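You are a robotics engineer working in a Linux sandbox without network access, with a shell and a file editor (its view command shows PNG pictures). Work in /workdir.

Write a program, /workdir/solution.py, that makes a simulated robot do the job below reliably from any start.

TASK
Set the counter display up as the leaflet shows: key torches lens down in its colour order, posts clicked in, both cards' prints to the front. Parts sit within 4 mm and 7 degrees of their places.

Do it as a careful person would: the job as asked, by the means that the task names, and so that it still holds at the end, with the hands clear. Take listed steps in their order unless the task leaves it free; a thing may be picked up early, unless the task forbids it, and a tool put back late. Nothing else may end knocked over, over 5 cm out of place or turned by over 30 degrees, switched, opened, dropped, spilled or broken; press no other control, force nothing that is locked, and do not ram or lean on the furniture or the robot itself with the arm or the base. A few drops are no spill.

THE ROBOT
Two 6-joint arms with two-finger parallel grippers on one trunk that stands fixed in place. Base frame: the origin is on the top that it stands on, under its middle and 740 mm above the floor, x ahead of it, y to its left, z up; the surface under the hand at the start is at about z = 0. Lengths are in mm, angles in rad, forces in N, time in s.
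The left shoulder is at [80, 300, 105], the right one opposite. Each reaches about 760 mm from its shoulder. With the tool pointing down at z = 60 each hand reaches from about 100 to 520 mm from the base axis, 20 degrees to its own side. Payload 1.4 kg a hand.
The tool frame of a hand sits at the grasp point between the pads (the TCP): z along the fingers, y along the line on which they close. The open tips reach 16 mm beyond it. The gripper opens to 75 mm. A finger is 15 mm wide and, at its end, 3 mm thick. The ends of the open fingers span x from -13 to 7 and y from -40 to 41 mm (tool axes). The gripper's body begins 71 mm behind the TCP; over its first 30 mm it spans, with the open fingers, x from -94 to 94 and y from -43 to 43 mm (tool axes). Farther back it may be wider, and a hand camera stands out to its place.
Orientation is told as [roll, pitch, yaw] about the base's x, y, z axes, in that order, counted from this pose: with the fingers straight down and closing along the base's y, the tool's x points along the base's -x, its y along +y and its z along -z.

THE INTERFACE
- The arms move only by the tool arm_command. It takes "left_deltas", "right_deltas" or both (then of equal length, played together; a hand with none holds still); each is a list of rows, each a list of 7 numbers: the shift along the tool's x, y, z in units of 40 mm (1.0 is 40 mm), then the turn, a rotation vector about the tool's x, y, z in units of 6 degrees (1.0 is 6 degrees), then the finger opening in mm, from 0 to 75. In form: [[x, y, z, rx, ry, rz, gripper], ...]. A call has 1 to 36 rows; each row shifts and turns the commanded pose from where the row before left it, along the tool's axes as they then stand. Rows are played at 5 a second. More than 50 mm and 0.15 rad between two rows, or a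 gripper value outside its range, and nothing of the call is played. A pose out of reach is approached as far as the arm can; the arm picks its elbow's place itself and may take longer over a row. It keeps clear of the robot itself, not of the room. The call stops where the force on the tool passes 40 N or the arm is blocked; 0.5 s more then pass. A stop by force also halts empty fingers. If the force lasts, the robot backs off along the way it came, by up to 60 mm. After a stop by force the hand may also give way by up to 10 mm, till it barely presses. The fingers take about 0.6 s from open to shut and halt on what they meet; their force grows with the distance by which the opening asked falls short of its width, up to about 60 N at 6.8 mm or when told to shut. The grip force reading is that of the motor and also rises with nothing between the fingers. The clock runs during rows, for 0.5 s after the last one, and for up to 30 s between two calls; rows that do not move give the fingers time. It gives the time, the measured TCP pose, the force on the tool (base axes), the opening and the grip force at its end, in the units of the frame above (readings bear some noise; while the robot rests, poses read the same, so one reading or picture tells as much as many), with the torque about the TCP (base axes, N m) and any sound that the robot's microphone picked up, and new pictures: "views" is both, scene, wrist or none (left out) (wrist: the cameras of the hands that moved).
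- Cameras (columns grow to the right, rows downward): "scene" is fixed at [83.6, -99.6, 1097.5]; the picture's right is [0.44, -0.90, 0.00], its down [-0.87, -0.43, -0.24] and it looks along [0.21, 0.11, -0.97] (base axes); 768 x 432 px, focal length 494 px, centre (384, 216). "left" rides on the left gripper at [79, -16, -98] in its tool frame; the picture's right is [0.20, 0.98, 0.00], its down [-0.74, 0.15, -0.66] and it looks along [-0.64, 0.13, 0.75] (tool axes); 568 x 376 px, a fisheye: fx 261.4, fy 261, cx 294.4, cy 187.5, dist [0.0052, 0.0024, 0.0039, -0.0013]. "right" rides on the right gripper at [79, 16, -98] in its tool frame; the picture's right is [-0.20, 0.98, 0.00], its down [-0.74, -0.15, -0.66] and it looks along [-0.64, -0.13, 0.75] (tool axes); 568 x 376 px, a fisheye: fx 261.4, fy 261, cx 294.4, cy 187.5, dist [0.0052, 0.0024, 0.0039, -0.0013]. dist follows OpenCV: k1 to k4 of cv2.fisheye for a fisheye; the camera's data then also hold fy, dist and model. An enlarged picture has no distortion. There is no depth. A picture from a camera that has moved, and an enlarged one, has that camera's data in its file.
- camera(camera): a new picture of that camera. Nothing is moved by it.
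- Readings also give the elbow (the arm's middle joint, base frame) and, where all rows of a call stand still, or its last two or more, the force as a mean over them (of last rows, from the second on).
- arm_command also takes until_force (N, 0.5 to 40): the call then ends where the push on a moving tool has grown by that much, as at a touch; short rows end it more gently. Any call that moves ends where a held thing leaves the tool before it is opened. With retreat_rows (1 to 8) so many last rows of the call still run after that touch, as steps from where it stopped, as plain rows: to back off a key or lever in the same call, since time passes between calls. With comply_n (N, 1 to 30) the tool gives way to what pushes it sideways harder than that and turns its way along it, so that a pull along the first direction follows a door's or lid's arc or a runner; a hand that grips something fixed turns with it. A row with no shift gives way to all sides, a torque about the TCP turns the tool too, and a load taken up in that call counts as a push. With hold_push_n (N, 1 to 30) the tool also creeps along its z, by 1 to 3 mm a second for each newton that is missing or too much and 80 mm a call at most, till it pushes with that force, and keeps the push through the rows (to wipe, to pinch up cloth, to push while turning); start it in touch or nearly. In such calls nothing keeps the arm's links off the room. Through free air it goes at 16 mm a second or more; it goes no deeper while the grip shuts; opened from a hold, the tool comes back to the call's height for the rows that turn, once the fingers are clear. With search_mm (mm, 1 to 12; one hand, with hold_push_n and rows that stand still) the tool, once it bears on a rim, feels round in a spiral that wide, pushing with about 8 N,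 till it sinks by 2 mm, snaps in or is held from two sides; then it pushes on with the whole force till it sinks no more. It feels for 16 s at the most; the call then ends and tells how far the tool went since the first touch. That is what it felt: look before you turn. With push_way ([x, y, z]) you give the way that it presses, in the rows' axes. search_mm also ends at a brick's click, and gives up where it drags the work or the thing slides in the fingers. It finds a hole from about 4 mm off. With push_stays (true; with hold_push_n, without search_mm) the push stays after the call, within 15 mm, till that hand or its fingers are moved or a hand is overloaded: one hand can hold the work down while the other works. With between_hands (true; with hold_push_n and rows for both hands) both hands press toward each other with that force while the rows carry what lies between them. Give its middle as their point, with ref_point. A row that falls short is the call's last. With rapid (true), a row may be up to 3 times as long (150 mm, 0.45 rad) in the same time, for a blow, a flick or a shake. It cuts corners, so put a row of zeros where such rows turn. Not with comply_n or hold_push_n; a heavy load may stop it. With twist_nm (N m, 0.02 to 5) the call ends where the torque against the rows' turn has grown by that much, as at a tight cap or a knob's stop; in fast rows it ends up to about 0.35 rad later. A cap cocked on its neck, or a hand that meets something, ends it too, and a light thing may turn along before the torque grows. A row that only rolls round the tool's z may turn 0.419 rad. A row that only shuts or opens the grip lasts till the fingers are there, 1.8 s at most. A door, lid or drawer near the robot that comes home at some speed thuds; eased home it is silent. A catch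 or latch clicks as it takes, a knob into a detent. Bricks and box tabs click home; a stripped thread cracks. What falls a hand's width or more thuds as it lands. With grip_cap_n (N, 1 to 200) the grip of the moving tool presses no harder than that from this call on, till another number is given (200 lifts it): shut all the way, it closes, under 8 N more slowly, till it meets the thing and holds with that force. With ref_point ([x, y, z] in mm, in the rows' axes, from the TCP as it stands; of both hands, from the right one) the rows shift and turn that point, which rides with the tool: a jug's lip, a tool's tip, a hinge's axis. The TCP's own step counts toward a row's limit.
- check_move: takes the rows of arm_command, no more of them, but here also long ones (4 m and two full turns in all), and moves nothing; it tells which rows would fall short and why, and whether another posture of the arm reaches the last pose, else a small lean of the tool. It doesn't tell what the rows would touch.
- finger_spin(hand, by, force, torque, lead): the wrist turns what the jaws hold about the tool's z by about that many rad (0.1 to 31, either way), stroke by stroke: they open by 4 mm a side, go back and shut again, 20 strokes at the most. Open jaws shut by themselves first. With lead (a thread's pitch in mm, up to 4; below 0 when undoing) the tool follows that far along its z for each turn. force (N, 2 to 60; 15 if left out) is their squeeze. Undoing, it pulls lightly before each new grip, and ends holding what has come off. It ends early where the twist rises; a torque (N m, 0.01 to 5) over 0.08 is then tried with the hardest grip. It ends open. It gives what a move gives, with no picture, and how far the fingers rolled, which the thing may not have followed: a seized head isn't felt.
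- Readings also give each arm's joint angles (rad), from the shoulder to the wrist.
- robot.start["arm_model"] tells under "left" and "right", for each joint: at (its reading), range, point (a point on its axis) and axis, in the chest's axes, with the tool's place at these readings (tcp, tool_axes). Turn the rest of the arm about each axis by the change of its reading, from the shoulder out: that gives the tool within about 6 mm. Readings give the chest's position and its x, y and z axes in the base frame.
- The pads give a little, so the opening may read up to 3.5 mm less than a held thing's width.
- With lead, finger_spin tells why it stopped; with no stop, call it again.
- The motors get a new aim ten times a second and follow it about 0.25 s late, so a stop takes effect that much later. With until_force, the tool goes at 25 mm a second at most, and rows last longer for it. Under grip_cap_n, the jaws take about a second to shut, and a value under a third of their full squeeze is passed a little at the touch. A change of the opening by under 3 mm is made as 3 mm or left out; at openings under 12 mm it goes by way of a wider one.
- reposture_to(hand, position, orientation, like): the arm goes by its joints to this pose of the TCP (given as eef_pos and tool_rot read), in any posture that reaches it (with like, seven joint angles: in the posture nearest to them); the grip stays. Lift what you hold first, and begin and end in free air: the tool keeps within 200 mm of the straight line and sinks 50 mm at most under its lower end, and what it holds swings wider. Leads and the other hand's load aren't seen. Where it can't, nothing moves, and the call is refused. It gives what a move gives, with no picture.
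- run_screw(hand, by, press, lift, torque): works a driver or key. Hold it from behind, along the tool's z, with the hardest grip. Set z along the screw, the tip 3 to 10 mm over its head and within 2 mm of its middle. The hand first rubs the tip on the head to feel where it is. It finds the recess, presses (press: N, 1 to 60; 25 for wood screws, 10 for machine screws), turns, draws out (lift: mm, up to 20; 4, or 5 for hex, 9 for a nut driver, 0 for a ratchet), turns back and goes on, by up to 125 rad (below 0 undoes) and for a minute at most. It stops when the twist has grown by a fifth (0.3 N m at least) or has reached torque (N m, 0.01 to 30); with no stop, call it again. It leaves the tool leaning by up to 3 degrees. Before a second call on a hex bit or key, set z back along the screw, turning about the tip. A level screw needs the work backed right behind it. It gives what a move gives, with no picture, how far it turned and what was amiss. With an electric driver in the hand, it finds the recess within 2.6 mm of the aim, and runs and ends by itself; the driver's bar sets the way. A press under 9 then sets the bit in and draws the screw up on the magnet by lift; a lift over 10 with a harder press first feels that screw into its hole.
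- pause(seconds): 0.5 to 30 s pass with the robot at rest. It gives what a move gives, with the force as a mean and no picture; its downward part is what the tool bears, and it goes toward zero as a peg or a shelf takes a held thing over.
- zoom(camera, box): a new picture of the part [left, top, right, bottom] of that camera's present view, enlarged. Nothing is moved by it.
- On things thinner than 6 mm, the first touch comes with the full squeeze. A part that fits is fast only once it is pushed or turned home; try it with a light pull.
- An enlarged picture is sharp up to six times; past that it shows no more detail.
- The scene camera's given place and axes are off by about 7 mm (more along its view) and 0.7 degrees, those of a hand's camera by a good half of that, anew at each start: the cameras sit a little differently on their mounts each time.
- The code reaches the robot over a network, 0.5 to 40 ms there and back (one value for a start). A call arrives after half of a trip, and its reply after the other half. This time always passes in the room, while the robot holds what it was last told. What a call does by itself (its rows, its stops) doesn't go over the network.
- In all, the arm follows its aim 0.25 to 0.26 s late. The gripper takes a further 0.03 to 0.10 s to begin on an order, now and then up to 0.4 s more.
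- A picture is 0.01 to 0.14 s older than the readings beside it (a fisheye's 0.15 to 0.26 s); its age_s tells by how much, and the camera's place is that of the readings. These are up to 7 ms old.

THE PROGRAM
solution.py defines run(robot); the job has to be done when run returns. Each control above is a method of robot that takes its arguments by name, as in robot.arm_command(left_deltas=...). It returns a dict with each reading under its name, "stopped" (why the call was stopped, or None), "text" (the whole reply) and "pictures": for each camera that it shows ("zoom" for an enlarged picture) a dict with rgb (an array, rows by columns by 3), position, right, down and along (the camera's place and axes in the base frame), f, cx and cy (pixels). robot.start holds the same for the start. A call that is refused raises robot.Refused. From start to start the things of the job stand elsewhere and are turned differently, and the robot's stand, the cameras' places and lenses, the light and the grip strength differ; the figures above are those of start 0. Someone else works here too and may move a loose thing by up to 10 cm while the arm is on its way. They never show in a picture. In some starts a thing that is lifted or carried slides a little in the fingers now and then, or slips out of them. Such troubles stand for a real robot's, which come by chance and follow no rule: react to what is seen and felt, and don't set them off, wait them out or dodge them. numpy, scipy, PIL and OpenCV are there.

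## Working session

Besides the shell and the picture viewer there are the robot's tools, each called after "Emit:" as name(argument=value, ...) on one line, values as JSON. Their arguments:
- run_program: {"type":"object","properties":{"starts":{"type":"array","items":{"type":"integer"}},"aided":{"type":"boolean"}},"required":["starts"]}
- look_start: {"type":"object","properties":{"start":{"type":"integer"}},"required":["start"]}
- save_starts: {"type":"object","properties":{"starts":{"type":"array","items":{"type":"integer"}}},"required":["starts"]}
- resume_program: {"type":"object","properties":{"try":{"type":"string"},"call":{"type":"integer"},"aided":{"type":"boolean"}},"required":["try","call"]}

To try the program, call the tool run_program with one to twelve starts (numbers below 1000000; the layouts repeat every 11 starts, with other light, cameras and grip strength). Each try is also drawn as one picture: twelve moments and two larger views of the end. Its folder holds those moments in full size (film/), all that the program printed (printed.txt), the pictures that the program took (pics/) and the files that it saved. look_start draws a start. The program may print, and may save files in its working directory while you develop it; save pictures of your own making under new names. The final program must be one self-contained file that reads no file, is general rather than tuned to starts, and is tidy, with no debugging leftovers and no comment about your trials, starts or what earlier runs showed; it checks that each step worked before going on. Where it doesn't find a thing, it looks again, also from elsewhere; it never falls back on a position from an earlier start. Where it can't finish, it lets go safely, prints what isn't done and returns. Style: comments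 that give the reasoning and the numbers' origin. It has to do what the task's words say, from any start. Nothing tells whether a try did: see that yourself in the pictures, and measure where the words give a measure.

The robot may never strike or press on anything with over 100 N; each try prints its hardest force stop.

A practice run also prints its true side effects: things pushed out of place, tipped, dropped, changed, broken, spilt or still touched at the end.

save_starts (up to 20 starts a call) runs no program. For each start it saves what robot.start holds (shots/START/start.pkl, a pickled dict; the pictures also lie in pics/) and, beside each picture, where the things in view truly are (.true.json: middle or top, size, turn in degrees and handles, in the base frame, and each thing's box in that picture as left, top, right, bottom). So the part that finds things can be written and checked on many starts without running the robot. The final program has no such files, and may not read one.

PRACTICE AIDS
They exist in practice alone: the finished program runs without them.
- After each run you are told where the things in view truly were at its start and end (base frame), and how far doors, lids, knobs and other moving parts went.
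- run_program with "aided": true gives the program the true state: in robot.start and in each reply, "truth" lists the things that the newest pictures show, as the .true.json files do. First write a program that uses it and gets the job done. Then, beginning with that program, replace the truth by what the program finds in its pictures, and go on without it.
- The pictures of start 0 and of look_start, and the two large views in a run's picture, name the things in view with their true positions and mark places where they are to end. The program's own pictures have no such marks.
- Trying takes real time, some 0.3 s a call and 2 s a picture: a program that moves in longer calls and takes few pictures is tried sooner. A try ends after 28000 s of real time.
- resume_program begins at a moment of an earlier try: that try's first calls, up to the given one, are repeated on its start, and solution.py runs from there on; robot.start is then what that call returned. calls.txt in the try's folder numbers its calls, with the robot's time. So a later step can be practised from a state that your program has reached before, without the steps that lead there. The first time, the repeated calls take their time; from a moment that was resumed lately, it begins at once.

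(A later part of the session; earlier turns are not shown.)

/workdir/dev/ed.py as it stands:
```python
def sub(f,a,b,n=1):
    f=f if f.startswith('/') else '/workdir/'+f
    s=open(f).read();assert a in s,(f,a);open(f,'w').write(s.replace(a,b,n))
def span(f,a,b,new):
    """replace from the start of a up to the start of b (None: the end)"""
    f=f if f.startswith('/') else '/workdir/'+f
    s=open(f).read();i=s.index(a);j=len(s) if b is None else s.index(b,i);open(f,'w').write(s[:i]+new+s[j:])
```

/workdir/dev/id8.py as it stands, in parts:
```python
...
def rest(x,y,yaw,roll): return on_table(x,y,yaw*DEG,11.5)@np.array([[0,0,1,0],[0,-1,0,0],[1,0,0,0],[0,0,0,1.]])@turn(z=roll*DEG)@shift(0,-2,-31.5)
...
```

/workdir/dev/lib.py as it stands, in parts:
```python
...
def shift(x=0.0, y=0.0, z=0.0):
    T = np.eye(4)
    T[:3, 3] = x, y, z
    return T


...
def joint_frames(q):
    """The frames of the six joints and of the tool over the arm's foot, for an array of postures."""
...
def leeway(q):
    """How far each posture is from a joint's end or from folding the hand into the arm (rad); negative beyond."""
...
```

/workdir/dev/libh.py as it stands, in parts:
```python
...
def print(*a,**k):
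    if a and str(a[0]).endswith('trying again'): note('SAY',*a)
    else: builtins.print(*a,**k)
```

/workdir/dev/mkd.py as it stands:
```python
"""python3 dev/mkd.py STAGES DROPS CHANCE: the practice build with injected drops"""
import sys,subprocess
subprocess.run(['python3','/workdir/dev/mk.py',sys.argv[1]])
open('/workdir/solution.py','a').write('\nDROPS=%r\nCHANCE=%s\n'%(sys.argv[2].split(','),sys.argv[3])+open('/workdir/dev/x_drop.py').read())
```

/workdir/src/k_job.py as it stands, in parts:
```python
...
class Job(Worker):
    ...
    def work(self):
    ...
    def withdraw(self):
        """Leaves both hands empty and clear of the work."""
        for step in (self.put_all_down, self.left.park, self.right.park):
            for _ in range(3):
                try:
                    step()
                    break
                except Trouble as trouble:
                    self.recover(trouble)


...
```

```bash
cd /workdir && python3 - <<'E'
import sys;sys.path.insert(0,'dev')
from lib import *
for q in ([0,-0.65,1.8,1.25,0,0],[0,-0.65,1.5,1.25,0,0],[0,-0.65,2.05,1.25,0,0],[0,-0.65,2.1,1.5,0,0],[0,-0.9,1.8,1.5,0,0],[0,-0.9,1.8,1.25,0,0],[0,-0.9,1.9,1.4,0,0]):
  q=np.array(q);F=joint_frames(q);T=shift(60,-300)@F[6];print(q,T[:3,3].round(),T[:3,2].round(2),'elbow',(shift(60,-300)@F[2])[:3,3].round(),leeway(q))
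E
cat src/_head.py src/a_geom.py src/b_belief.py
```

```text
[ 0.   -0.65  1.8   1.25  0.    0.  ] [ 249. -300.  263.] [ 0.68  0.   -0.74] elbow [ -80. -300.  315.] 0.2849999999999999
[ 0.   -0.65  1.5   1.25  0.    0.  ] [ 250. -300.  363.] [ 0.86  0.   -0.5 ] elbow [ -80. -300.  315.] 0.2849999999999999
[ 0.   -0.65  2.05  1.25  0.    0.  ] [ 226. -300.  183.] [ 0.47  0.   -0.88] elbow [ -80. -300.  315.] 0.1433592224248067
[ 0.   -0.65  2.1   1.5   0.    0.  ] [ 159. -300.  160.] [ 0.19  0.   -0.98] elbow [ -80. -300.  315.] -0.027375838812239834
[ 0.  -0.9  1.8  1.5  0.   0. ] [ 158. -300.  261.] [ 0.68  0.   -0.74] elbow [-127. -300.  269.] 0.03499999999999992
[ 0.   -0.9   1.8   1.25  0.    0.  ] [ 205. -300.  300.] [ 0.84  0.   -0.55] elbow [-127. -300.  269.] 0.2849999999999999
[ 0.  -0.9  1.9  1.4  0.   0. ] [ 177. -300.  245.] [ 0.68  0.   -0.74] elbow [-127. -300.  269.] 0.135
"""Sets up the counter display of key torches with two soft, loosely calibrated arms.

The seats leave about 2 mm of play, while the arms and cameras are off by 5 to 15 mm. So the program keeps one
joint belief about the errors of the arms, the cameras and every part, and corrects it by fitting the parts' known
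shapes to the edges in enlarged pictures. What counts in the end is always a picture that shows a part and its seat
together.

The job: find all things, read the colour order off the leaflet, bring the base to where an arm reaches all its
seats, and fill the seats in the leaflet's order. For each part the next step (take, hand over, lay down, set in) is
planned anew from where the part is now believed to be, so the same code also mends a slip or a part that was moved.
Lengths are in mm, angles in rad, forces in N.
"""
import contextlib
import itertools
import time

import cv2
import numpy as np
from scipy import ndimage
from scipy.linalg import block_diag
from scipy.optimize import linprog
from scipy.sparse.csgraph import dijkstra
from scipy.spatial import ConvexHull
from scipy.spatial.transform import Rotation

# ----------------------------------------------------------------------------
# Poses (4 x 4 matrices; mm and rad) and solids
# ----------------------------------------------------------------------------
DEG = np.pi / 180
X, Y, Z = np.eye(3)
inv = np.linalg.inv
norm = np.linalg.norm


class Trouble(Exception):
    """A step did not work out; the message tells what was seen or felt."""


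class NoWay(Trouble):
    """No free and reachable motion was found; nothing has moved."""


def shift(x=0.0, y=0.0, z=0.0):
    T = np.eye(4)
    T[:3, 3] = x, y, z
    return T


def turn(x=0.0, y=0.0, z=0.0):
    """Rotation by the vector (x, y, z)."""
    T = np.eye(4)
    T[:3, :3] = cv2.Rodrigues(np.array([x, y, z], float))[0]
    return T


def spin(axis, angle):
    """Rotations about axis 0, 1 or 2, for an array of angles."""
    T = np.zeros(np.shape(angle) + (4, 4))
    i, j = (axis + 1) % 3, (axis + 2) % 3
    T[..., axis, axis] = T[..., 3, 3] = 1
    T[..., i, i] = T[..., j, j] = np.cos(angle)
    T[..., j, i] = np.sin(angle)
    T[..., i, j] = -T[..., j, i]
    return T


def moved(T, by):
    """The poses T, shifted in the room's axes."""
    T = T + np.zeros(np.shape(by)[:-1] + (1, 1))
    T[..., :3, 3] += by
    return T


def on_table(x, y, yaw):
    return moved(spin(2, yaw), np.stack([x, y, 0 * x], -1))


def yaw_of(T):
    return np.arctan2(T[..., 1, 0], T[..., 0, 0])


def from_vector(d):
    T = turn(*d[3:])
    T[:3, 3] = d[:3]
    return T


def to_vector(T):
    return np.r_[T[:3, 3], Rotation.from_matrix(T[:3, :3]).as_rotvec()]


def from_axes(y, z, at):
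    """The poses with these y and z axes and origins."""
    y, z, at = np.broadcast_arrays(y, z, at)
    T = np.zeros(y.shape[:-1] + (4, 4))
    T[..., :3, :] = np.stack([np.cross(y, z), y, z, at], -1)
    T[..., 3, 3] = 1
    return T


def between(A, B, t):
    """The pose a part t of the way from A to B, on a straight line."""
    return A @ from_vector(t * to_vector(inv(A) @ B))


def apart(A, B):
    """Distance and angle between two poses."""
    d = to_vector(inv(A) @ B)
    return norm(d[:3]), norm(d[3:])


def apply(T, points):
    points = np.asarray(points, float)
    return points @ np.swapaxes(T[..., :3, :3], -1, -2) + (T[..., :3, 3] if points.ndim == 1 else T[..., None, :3, 3])


def unit(v):
    return v / np.maximum(norm(v, axis=-1, keepdims=True), 1e-12)


def twist_map(T):
    """Takes a small step in a frame's own axes to a twist in the room's."""
    R, (x, y, z) = T[:3, :3], T[:3, 3]
    M = np.zeros((6, 6))
    M[:3, :3] = M[3:, 3:] = R
    M[:3, 3:] = np.array([[0, -z, y], [z, 0, -x], [-y, x, 0]]) @ R
    return M


def box(xs, ys, zs):
    return np.array(list(itertools.product(xs, ys, zs)), float)


class Piece:
    """A convex solid of one colour: its planes, and its edges with their two faces."""

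    def __init__(self, corners, colour):
        self.corners, self.colour = np.array(corners, float), colour
        hull = ConvexHull(self.corners)
        eq = hull.equations
        self.planes = eq[np.unique(eq.round(4) + 0.0, axis=0, return_index=True)[1]]
        a, k = np.nonzero((hull.neighbors > np.arange(len(eq))[:, None])
                          & ((eq[:, None, :3] * eq[hull.neighbors, :3]).sum(2) < 0.99999))
        self.edges = np.c_[hull.simplices[a, (k + 1) % 3], hull.simplices[a, (k + 2) % 3]]
        self.faces = np.stack([eq[a], eq[hull.neighbors[a, k]]], 1)


class Shape:
    """What a camera sees of a thing: a union of convex pieces. A smooth one shows only its outline."""

    def __init__(self, pieces, smooth=False):
        self.pieces, self.smooth = pieces, smooth
        self.corners = np.vstack([p.corners for p in pieces])
        self.first = np.cumsum([0] + [len(p.corners) for p in pieces])[:-1]
        self.edges = np.vstack([p.edges + k for p, k in zip(pieces, self.first)])
        self.faces = np.vstack([p.faces for p in pieces])
        self.box = box(*zip(self.corners.min(0), self.corners.max(0)))
        self.centre = self.box.mean(0)


def block(xs, ys, zs, radius=0.0):
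    """What a hand may bump into: a box with rounded upright edges, as (pose, half sizes and radius)."""
    spans = np.array([xs, ys, zs], float)
    return shift(*spans.mean(1)), np.r_[np.abs(spans[:, 1] - spans[:, 0]) / 2, radius]


def placed(T, blocks):
    return [(T @ pose, size) for pose, size in blocks]


class Obstacles:
    """Distances from balls to a set of blocks and to the table."""

    def __init__(self, blocks, floor=0.0):
        self.to_block = inv(np.array([b[0] for b in blocks])).astype(np.float32)
        self.size = np.array([b[1] for b in blocks], np.float32)
        self.floor = floor

    def distances(self, points, which=slice(None)):
        T, size = self.to_block[which], self.size[which].T[:, :, None]
        local = np.abs(T[:, :3, :3] @ points.T.astype(np.float32) + T[:, :3, 3:])
        x, y = local[:, 0] - size[0] + size[3], local[:, 1] - size[1] + size[3]
        side = np.hypot(np.maximum(x, 0), np.maximum(y, 0)) + np.minimum(np.maximum(x, y), 0) - size[3]
        end = local[:, 2] - size[2]
        return np.hypot(np.maximum(side, 0), np.maximum(end, 0)) + np.minimum(np.maximum(side, end), 0)

    def clearance(self, centres, radii, far=40.0):
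        """For each set of balls (sets x balls x 3): the least gap, up to far."""
        gap = np.minimum((centres[..., 2] - radii).min(1) - self.floor, far)
        middle = centres.mean(1)
        extent = (norm(centres - middle[:, None], axis=2) + radii).max(1)
        near = self.distances(middle) - extent < far
        for k in np.flatnonzero(near.any(1)):
            d = self.distances(centres[near[k]].reshape(-1, 3), slice(k, k + 1)).reshape(-1, centres.shape[1])
            gap[near[k]] = np.minimum(gap[near[k]], (d - radii).min(1))
        return gap
# ----------------------------------------------------------------------------
# What is believed: one Kalman filter over all poses and calibrations
# ----------------------------------------------------------------------------
class Belief:
    """The errors of all poses, with their joint covariance.

    The hands lie some degrees from where they are read, and the parts' lead-ins are under 2 mm wide. In one
    filter every look at a part also calibrates the arm that looks, and a held part and its seat that show in
    the same picture are known to each other much better than either is known in the room."""

    def __init__(self):
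        self.x, self.P = np.zeros(0), np.zeros((0, 0))

    def add(self, sigma):
        first = len(self.x)
        self.x = np.r_[self.x, np.zeros(len(sigma))]
        self.P = block_diag(self.P, np.diag(np.square(sigma)))
        return slice(first, len(self.x))

    def fade(self, part, keep, covariance):
        """Keeps a share of what is known of some errors; the rest is drawn anew with that covariance."""
        self.x[part] *= keep
        self.P[part] *= keep
        self.P[:, part] *= keep
        self.P[part, part] += (1 - keep ** 2) * covariance


def spread(xy, z, lean, yaw):
    """Standard deviations of a pose, from mm and degrees."""
    return np.array([xy, xy, z, lean * DEG, lean * DEG, yaw * DEG])


# How far a thing may have gone unseen: on the table, in a seat, and in the fingers (the tool's axes).
NUDGED = spread(4, 0.02, 0.02, 4)
ASKEW = spread(4, 3, 3, 4)  # fallen on something else
LIFTED = spread(0.7, 3, 1.5, 1)
SPUN = spread(0.7, 3, 1.5, 8)  # a round foot in a cup
CAUGHT = spread(0.2, 0.1, 0.4, 0.3)  # a post that has clicked in
SLID = np.array([3, 0.5, 3, 1.5 * DEG, 5 * DEG, 1.5 * DEG])


class Frame:
    """An uncertain pose that may ride on a parent's."""

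    def __init__(self, belief, home, sigma, parent=None):
        self.belief, self.home, self.parent = belief, home, parent
        self.part, self.found = belief.add(sigma), True

    @property
    def local(self):
        return self.home @ from_vector(self.belief.x[self.part])

    @property
    def pose(self):
        return self.local if self.parent is None else self.parent.pose @ self.local

    def twists(self):
        """How the pose moves with each of the belief's errors (6 x errors, in the room's axes)."""
        A = np.zeros((6, len(self.belief.x))) if self.parent is None else self.parent.twists()
        A[:, self.part] = twist_map(self.pose)
        return A

    def rides_on(self, other):
        return self is other or (self.parent is not None and self.parent.rides_on(other))

    @property
    def known(self):
        return self.found and (self.parent is None or self.parent.known)


class Thing(Frame):
    """A loose part of some kind. Its slack is how far it may have gone unseen from where it is believed."""

    def __init__(self, belief, kind):
        super().__init__(belief, np.eye(4), np.ones(6))
        self.kind, self.shape, self.name = kind, kind.shape, kind.name
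        self.found, self.slack, self.seat, self.fell = False, np.eye(6), None, False

    @property
    def centre(self):
        return apply(self.pose, self.shape.centre)

    def covariance(self, sigma, about=None):
        """Deviations along and about a frame (else the room's axes at the thing's middle), as a covariance."""
        B = twist_map(inv(self.pose) @ (shift(*self.centre) if about is None else about)) * sigma
        return B @ B.T

    def put(self, pose, sigma, slack, parent=None, about=None):
        """Forgets where the thing was; from now on it is at this pose, on the table or on a parent."""
        self.parent, self.home = parent, pose if parent is None else inv(parent.pose) @ pose
        self.found, self.seat = True, None
        self.belief.fade(self.part, 0.0, np.zeros((6, 6)))
        self.belief.P[self.part, self.part] = self.covariance(sigma, about)
        self.slack = self.covariance(slack, about)

    def turn_over(self, T):
        """Takes the thing to lie the other way round, by a turn that leaves its outline where it is."""
        belief, A = self.belief, twist_map(inv(T))
        self.home, belief.x[self.part] = self.local @ T, 0
        belief.P[self.part] = A @ belief.P[self.part]
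        belief.P[:, self.part] = belief.P[:, self.part] @ A.T

    def doubt(self, P, times):
        P[self.part, self.part] += times ** 2 * self.slack

    @property
    def stack(self):
        """The thing and all that it stands on, the lowest first."""
        return (self.parent.stack if isinstance(self.parent, Thing) else []) + [self]

    def blocks(self):
        return placed(self.pose, self.kind.blocks)
```

```bash
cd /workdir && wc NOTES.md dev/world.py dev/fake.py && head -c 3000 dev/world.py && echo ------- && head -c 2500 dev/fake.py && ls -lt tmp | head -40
```

```text
  11  237 1453 NOTES.md
  27  102 1607 dev/world.py
  23   87 1490 dev/fake.py
  61  426 4550 total
"""an offline world from the truth of a saved start, for the planner"""
import sys,json,glob;sys.path.insert(0,'/workdir/dev')
import libh as L
from libh import *
from fake import Fake
LEAF={0:(553,125)}
def truth(k):
    out={}
    for j in glob.glob(f'/workdir/shots/{k}/pics/*.true.json'):
        d=json.load(open(j));d=d['things'] if isinstance(d,dict) else d
        for t in d: out[t['name'],tuple(np.round(t['centre']))]=t
    return list(out.values())
def world(k):
    c=Job(Fake(k,L));T=truth(k);Dev.cell=c;s=spread(.3,.02,.02,.3)
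    def of(n): return [t for t in T if t['name']==n]
    def flat(t): return on_table(*t['centre'][:2],t['yaw']*DEG)
    R={0:(415,-363,-82),1:(534,-256,-92),2:(529,-472,-93),3:(411,-564,-94),4:(437,-169,-90),5:(488,-566,-61),6:(489,-526,-103),7:(432,-414,-116),8:(373,-379,-114),9:(472,-65,-70),10:(561,-508,-109)}[k]
    c.rack.put(on_table(R[0],R[1],R[2]*DEG),s,NUDGED)
    for t,n in ((c.base,'display base'),(c.low_step,'low step'),(c.tall_step,'tall step')): t.put(flat(of(n)[0]),s,NUDGED)
    for t,x in zip(c.caps,of('post cap')): t.put(flat(x),s,NUDGED)
    r=np.random.default_rng(k)
    for t,x in zip(c.torches,of('key torch')):
        rest=t.kind.rests[0];t.put(on_table(*x['centre'][:2],r.uniform(-.45,.3))@shift(*-apply(rest,t.shape.centre)[:2])@rest,s,NUDGED)
    ys=[t.centre[1] for t in c.torches if t.known];c.leaflet.put(on_table(553,np.mean(ys)-60,-90*DEG),s,NUDGED)
    c.side_wall=min(-440,R[1]-310);c.far_left=max(ys)+200
    for h in c.hands.values(): h.read(h.reading(h.rest));h.aim=h.reading(h.rest);c.robot.T[h.side]=h.aim
    return c
-------
"""a kinematic stand-in for the robot, to catch plain bugs offline (pictures are blank)"""
import pickle,numpy as np
from scipy.spatial.transform import Rotation
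class Fake:
    class Refused(Exception): pass
    def __init__(s,k,L):
        s.L=L;s.start=pickle.load(open(k if isinstance(k,str) else f'/workdir/shots/{k}/start.pkl','rb'));s.T={h:L.pose_in(s.start,h) for h in('left','right')};s.g={h:75 for h in s.T}
        s.cam={h:np.linalg.inv(s.T[h])@L.camera_in(s.start['pictures'][h]) for h in s.T};s.rows=0
    def reply(s):
        r=dict(stopped=None,text='time: 0')
        for h,T in s.T.items():
            r[h+'_eef_pos']=T[:3,3].tolist();r[h+'_tool_rot']=Rotation.from_matrix((T@s.L.POINTING_DOWN)[:3,:3]).as_euler('xyz').tolist();r[h+'_gripper_width']=s.g[h];r[h+'_contact_force']=[0,0,0]
        return r
    def arm_command(s,**k):
        for h in s.T:
            for r in k.get(h+'_deltas',[]):
                d=np.array(r[:6])*[40,40,40,*[6*s.L.DEG]*3];assert np.linalg.norm(d[:3])<=50 and np.linalg.norm(d[3:])<=.15,d
                s.T[h]=s.T[h]@s.L.from_vector(d);s.g[h]=r[6];s.rows+=1
        return s.reply()
    def pause(s,**k): return s.reply()
    def zoom(s,camera,box):
        C=s.T[camera]@s.cam[camera] if camera!='scene' else s.L.camera_in(s.start['pictures']['scene'])
        return dict(stopped=None,text='',pictures={'zoom':dict(rgb=np.zeros((568,568,3),np.uint8),f=400,cx=284,cy=284,position=C[:3,3],right=C[:3,0],down=C[:3,1],along=C[:3,2])})
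total 6732
-rw-r--r-- 1 agent agent    1131 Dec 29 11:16 recst.py
-rw-r--r-- 1 agent agent     677 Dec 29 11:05 late.py
-rw-r--r-- 1 agent agent     770 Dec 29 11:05 t12.py
-rw-r--r-- 1 agent agent     549 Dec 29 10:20 t11.py
-rw-r--r-- 1 agent agent    1272 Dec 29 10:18 t10.py
-rw-r--r-- 1 agent agent     380 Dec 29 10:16 mv.py
-rw-r--r-- 1 agent agent  941006 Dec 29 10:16 d.png
-rw-r--r-- 1 agent agent 1065673 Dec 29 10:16 c.png
-rw-r--r-- 1 agent agent  843424 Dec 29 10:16 b.png
-rw-r--r-- 1 agent agent 1078757 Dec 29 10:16 a.png
-rw-r--r-- 1 agent agent    1503 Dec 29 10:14 t9.py
-rw-r--r-- 1 agent agent     653 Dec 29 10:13 ps.py
-rw-r--r-- 1 agent agent    1290 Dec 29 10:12 t8.py
-rw-r--r-- 1 agent agent     577 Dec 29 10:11 t7.py
-rw-r--r-- 1 agent agent     707 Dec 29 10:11 t6.py
-rw-r--r-- 1 agent agent    1133 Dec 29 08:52 a.txt
-rw-r--r-- 1 agent agent    1129 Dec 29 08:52 b.txt
-rw-r--r-- 1 agent agent    1004 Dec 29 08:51 t5.py
-rw-r--r-- 1 agent agent     876 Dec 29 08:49 t4.py
-rw-r--r-- 1 agent agent     573 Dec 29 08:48 t1.py
-rw-r--r-- 1 agent agent    1009 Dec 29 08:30 desc.py
-rw-r--r-- 1 agent agent     788 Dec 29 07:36 pb2.py
-rw-r--r-- 1 agent agent    3936 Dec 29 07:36 e3.py
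-rw-r--r-- 1 agent agent    1872 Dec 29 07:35 pb.py
-rw-r--r-- 1 agent agent    1861 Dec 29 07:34 rk.py
-rw-r--r-- 1 agent agent    2755 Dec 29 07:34 e2.py
-rw-r--r-- 1 agent agent    1240 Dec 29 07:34 oa.py
-rwxr-xr-x 1 agent agent     213 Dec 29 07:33 lg.sh
-rw-r--r-- 1 agent agent    5104 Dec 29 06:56 e1.py
-rw-r--r-- 1 agent agent     807 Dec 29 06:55 lowstat.py
-rw-r--r-- 1 agent agent     460 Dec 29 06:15 sw.py
-rw-r--r-- 1 agent agent    4339 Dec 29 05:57 t3b.txt
-rw-r--r-- 1 agent agent    4339 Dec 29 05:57 t3a.txt
-rw-r--r-- 1 agent agent    1293 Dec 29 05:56 t3.py
-rw-r--r-- 1 agent agent     346 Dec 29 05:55 sv.py
-rw-r--r-- 1 agent agent  126353 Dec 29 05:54 near_79_2.png
-rw-r--r-- 1 agent agent  127391 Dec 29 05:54 near_79_1.png
-rw-r--r-- 1 agent agent  131388 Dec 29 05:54 near_79_0.png
-rw-r--r-- 1 agent agent  170381 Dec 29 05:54 near_84_2.png
```

```bash
cd /workdir && cat tmp/e1.py; head -20 tmp/e3.py; cat dev/x_all.py dev/dsum.py
```

```text
import sys;sys.path.insert(0,'dev')
from ed import *
J='src/j_skill.py'
span(J,'    def grip(self','    def take(self','''    def grip(self, hand, thing, grasp):
        """Comes to a grasp in stages, with a look at each, and shuts the fingers on the thing."""
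        (tool, width, opening, _), seat = grasp, thing.seat
        q, obstacles = hand.posture(thing.pose @ tool)[None], Obstacles(self.fixed_blocks() + self.thing_blocks([thing]))
        opening = max((opening, released(width)), key=lambda opening: min(hand.clearance(q, obstacles, opening, True)[0], 3))
        way = hand.way_out(thing.pose @ tool, opening)
        hand.travel(hand.posture(moved(thing.pose @ tool, way)), opening)
        self.confirm(hand, thing)
        hand.settle(moved(thing.pose @ tool, 0.5 * way), 1.5)
        view = self.close_view(hand, [thing])
        if not self.follow(view, thing.stack):
            self.confirm(hand, thing)
        if len(thing.stack) > 1:
            self.follow(view, [thing])
        edgewise = thing.kind in (HEADER, PRICE) and width > 10
        try:
            hand.settle(thing.pose @ tool, 0.8, tries=4)
            if edgewise:
                # A card's edges are thinner than the heights are known, so the fingertips go down on what it lies on.
                hand.glide(thing.pose @ shift(y=5 * np.sign(tool[1, 2]) - apply(tool, TIP * Z)[1]) @ tool, pace=3, free=False)
            slip = to_vector(inv(hand.pose) @ thing.pose @ tool)
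            # A card is pinched only lightly from edge to edge, lest it buckle.
            hand.jaws(0, 18 if edgewise else thing.kind.squeeze)
            # The pads give, so the opening reads up to 3.5 mm under the width.
            if not max(width - 5, 0.6) < hand.opening < width + 2.5:
                raise Trouble(f"the fingers shut to {hand.opening:.0f} mm on the {thing.name}, not to {width:.0f} mm")
        except Trouble:
            # Fingers that stayed round the thing would take it along unawares.
            hand.jaws(opening)
            hand.glide(moved(hand.pose, way))
            if self.other(hand).held is not thing:
                self.look_over([thing])
            raise
        self.origins.setdefault(thing, thing.pose)
        # The pads have centred the thing and turned it flat against them.
        thing.put(hand.pose @ from_vector(slip * (1, 0, 1, 0, 1, 0)) @ inv(tool), SLID / 3, SLID, hand, hand.pose)
        hand.held, hand.held_width, hand.failures, hand.seats = thing, hand.opening, 0, {seat} - {None}

''')
span(J,'    def second_eye(self','        for distances in','''    def second_eye(self, hand, points, final, rays):
        """Brings the other hand's camera to look across these rays of sight, along which depth is judged poorly.
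        Failing that, the scene camera (None) may have a free view."""

        def favour(along):
            # A white part shows better against the table than against the wall.
            across = np.min([norm(np.cross(along, ray), axis=1) for ray in rays], 0)
            return (across - 0.3) * (1 - 0.6 * along[:, 2].clip(-0.4, 0))

''')
span(J,'        eyes = self.second_eye(hand, mouth','            went_in = False','''        rays, self.snapped = [unit(mouth.mean(0) - hand.camera.pose[:3, 3])], False
        hand.failures += 1  # till it lets go
        # The chamfers catch 2 mm. A miss is first looked at from elsewhere, then tried beside the place shown.
        for offset in [(0, 0), (0, 0)] + [(2.5, 0), (0, 2.5), (-2.5, 0), (0, -2.5)] * (hand.failures > 1):
            if not any(offset):
                eyes = self.second_eye(hand, mouth, hand.posture(seat.pose @ twin @ inv(thing.local)), rays) + [hand]
                rays.append(unit(mouth.mean(0) - self.other(hand).camera.pose[:3, 3]))
''')
sub(J,'''    def bring(self, thing, seat):''','''    def start_afresh(self, thing):
        """A part that keeps failing may not lie in the hand as it is believed to: it is laid down and made out anew."""
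        with contextlib.suppress(Trouble):
            self.put_all_down()
            thing.fell = True
            self.lose(thing)

    def bring(self, thing, seat):''')
sub(J,'for step_count in range(30):','for step_count in range(40):')
sub(J,'''                if troubles > 10:
                    break
''','''                if troubles == 15:
                    break
                # A card is hard to get off the table again.
                if troubles % 5 == 0 and isinstance(thing.parent, Hand) and thing.kind not in (HEADER, PRICE):
                    self.start_afresh(thing)
''')
sub('src/h_cell.py','''        if not all(thing.known for thing in things):
            raise Trouble("not found: " + ", ".join(thing.name for thing in things if not thing.known))''','''        missing = [thing for thing in things if not thing.known]
        for thing in missing:
            # What was known once and can't be found as it lay may have been knocked over.
            thing.fell = thing in self.lost
        if missing:
            raise Trouble("not found: " + ", ".join(thing.name for thing in missing))''')
import sys;sys.path.insert(0,'dev')
from ed import *
K='src/k_job.py'
span(K,'    def place_base(self):','    def seats(self):','''    def base_costs(self, poses, foot, small):
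        """What the base costs at these poses: for the work of the arm with that foot, and for want of room.

        An arm reaches all seats well with the base 320 mm off and turned 65 degrees from facing it: the fingers
        have to lean along the header card to get high enough, and the wrist leans outward much better than aside."""
        out = poses[:, :3, 3] - foot
        facing = np.arccos((unit(out) * poses[:, :3, 1]).sum(1).clip(-1, 1)) / DEG
        work = ((norm(out, axis=1) - 320) / 40) ** 2 + ((facing - 65) / 12) ** 2
        work += ((-np.sign(foot[1]) * np.arctan2(out[:, 1], out[:, 0]) / DEG - 20) / 25) ** 2
        # The hand leans toward the same end of the header card at the rack as at the base.
        at_rack = unit(self.rack.pose[:3, 3] - foot) @ self.rack.pose[:3, 0]
        work += 20 * np.minimum(0, (unit(out) * poses[:, :3, 0]).sum(1) * at_rack) ** 2
        # The hand needs room round the display. A part nearer than 40 mm is cleared away, at a price.
        crowding = shortfall(room(BASE, poses, self.thing_blocks([self.base] + small)), 25, 130)
        crowding += shortfall(room(BASE, poses, self.fixed_blocks()), 15, 50)
        gaps = np.array([room(BASE, poses, thing.blocks()) for thing in small])
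        return work, crowding + np.minimum(shortfall(gaps, 40, 75), 4).sum(0)
_run=run
_init=Job.__init__
def _job_init(s,r): _init(s,r);Dev.cell=s
Job.__init__=_job_init
traced(Job,['survey','read_leaflet','place_base','complete','draw_rack_near','return_rack','withdraw']);traced(Worker,['look_over','put_all_down']);traced(Cell,['lose'])
def dump():
    for t in Dev.cell.things: note(t.name,t.known,brief(t.pose),versus(t))
_pb=Job.place_base
def _place_base(s):
    note(s.order);dump();save();note('STATE',Dev.calls);_pb(s);save();note('STATE',Dev.calls)
Job.place_base=_place_base
def run(robot):
    w=Wrapped(robot)
    try:
        if RESUME:
            c=restore(w,RESUME)
            if not any(t.seat and t.parent is not c.rack for t in c.things) and not any(h.held for h in c.hands.values()): c.place_base()
            for k in STAGES: c.fill(*c.places[k])
            if STAGES[-1]==15: c.complete(c.places);c.return_rack();c.withdraw();print(c.undone(c.places))
        else: _run(w)
    except Exception: note(traceback.format_exc());print('exception')
    finally:
        dump();save('end')
        c=Dev.cell
        print('real %.0f s;'%(time.time()-Dev.t0),'misses',' '.join('%.1f/%.0f'%(s.miss(p)[0],s.miss(p)[1]/DEG) for s,ps in c.places for p in ps if p.seat is s))
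"""python3 dev/dsum.py RUN [STARTS]: what followed each injected drop"""
import sys,glob,re,itertools
run=sys.argv[1];want=sys.argv[2:]
for d in sorted(glob.glob('/workdir/runs/%s_start*'%run),key=lambda d:int(d.split('start')[-1])):
    k=d.split('start')[-1]
    if want and k not in want: continue
    L=open(d+'/log.txt').read().split('\n');print('== start',k)
    on=False;out=[]
    for l in L:
        if 'DROP' in l: on=True
        if on and ('SAY' in l or 'DROP' in l or ' PLAN ' in l or 'DONE' in l or (' rec ' in l and 'True' in l) or 'STATE end' in l): out.append(l)
    last=None;n=0
    for l in out:
        key=l.split("] ",1)[-1][:38]
        if key==last: n+=1;continue
        if n: print('      x',n+1)
        n=0;last=key;print('  ',l[:135])
    if n: print('      x',n+1)
```

```bash
cd /workdir && python3 - <<'E'
import sys;sys.path.insert(0,'dev')
from ed import *
sub('src/k_job.py','''        """Leaves both hands empty and clear of the work."""
''','''        """Leaves both hands empty and clear of the work."""
        for hand in self.hands.values():
            hand.rest[2] = 1.5  # with the forearm raised so, the fingers end 170 mm higher than the display
''')
E
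python3 dev/mkd.py "(0,1,10,11,12,15)" "header card,price card,post" 0.6; echo LIMIT=3300 >> solution.py; python3 -c "import runpy;runpy.run_path('solution.py')"
```

```text
(no output)
```

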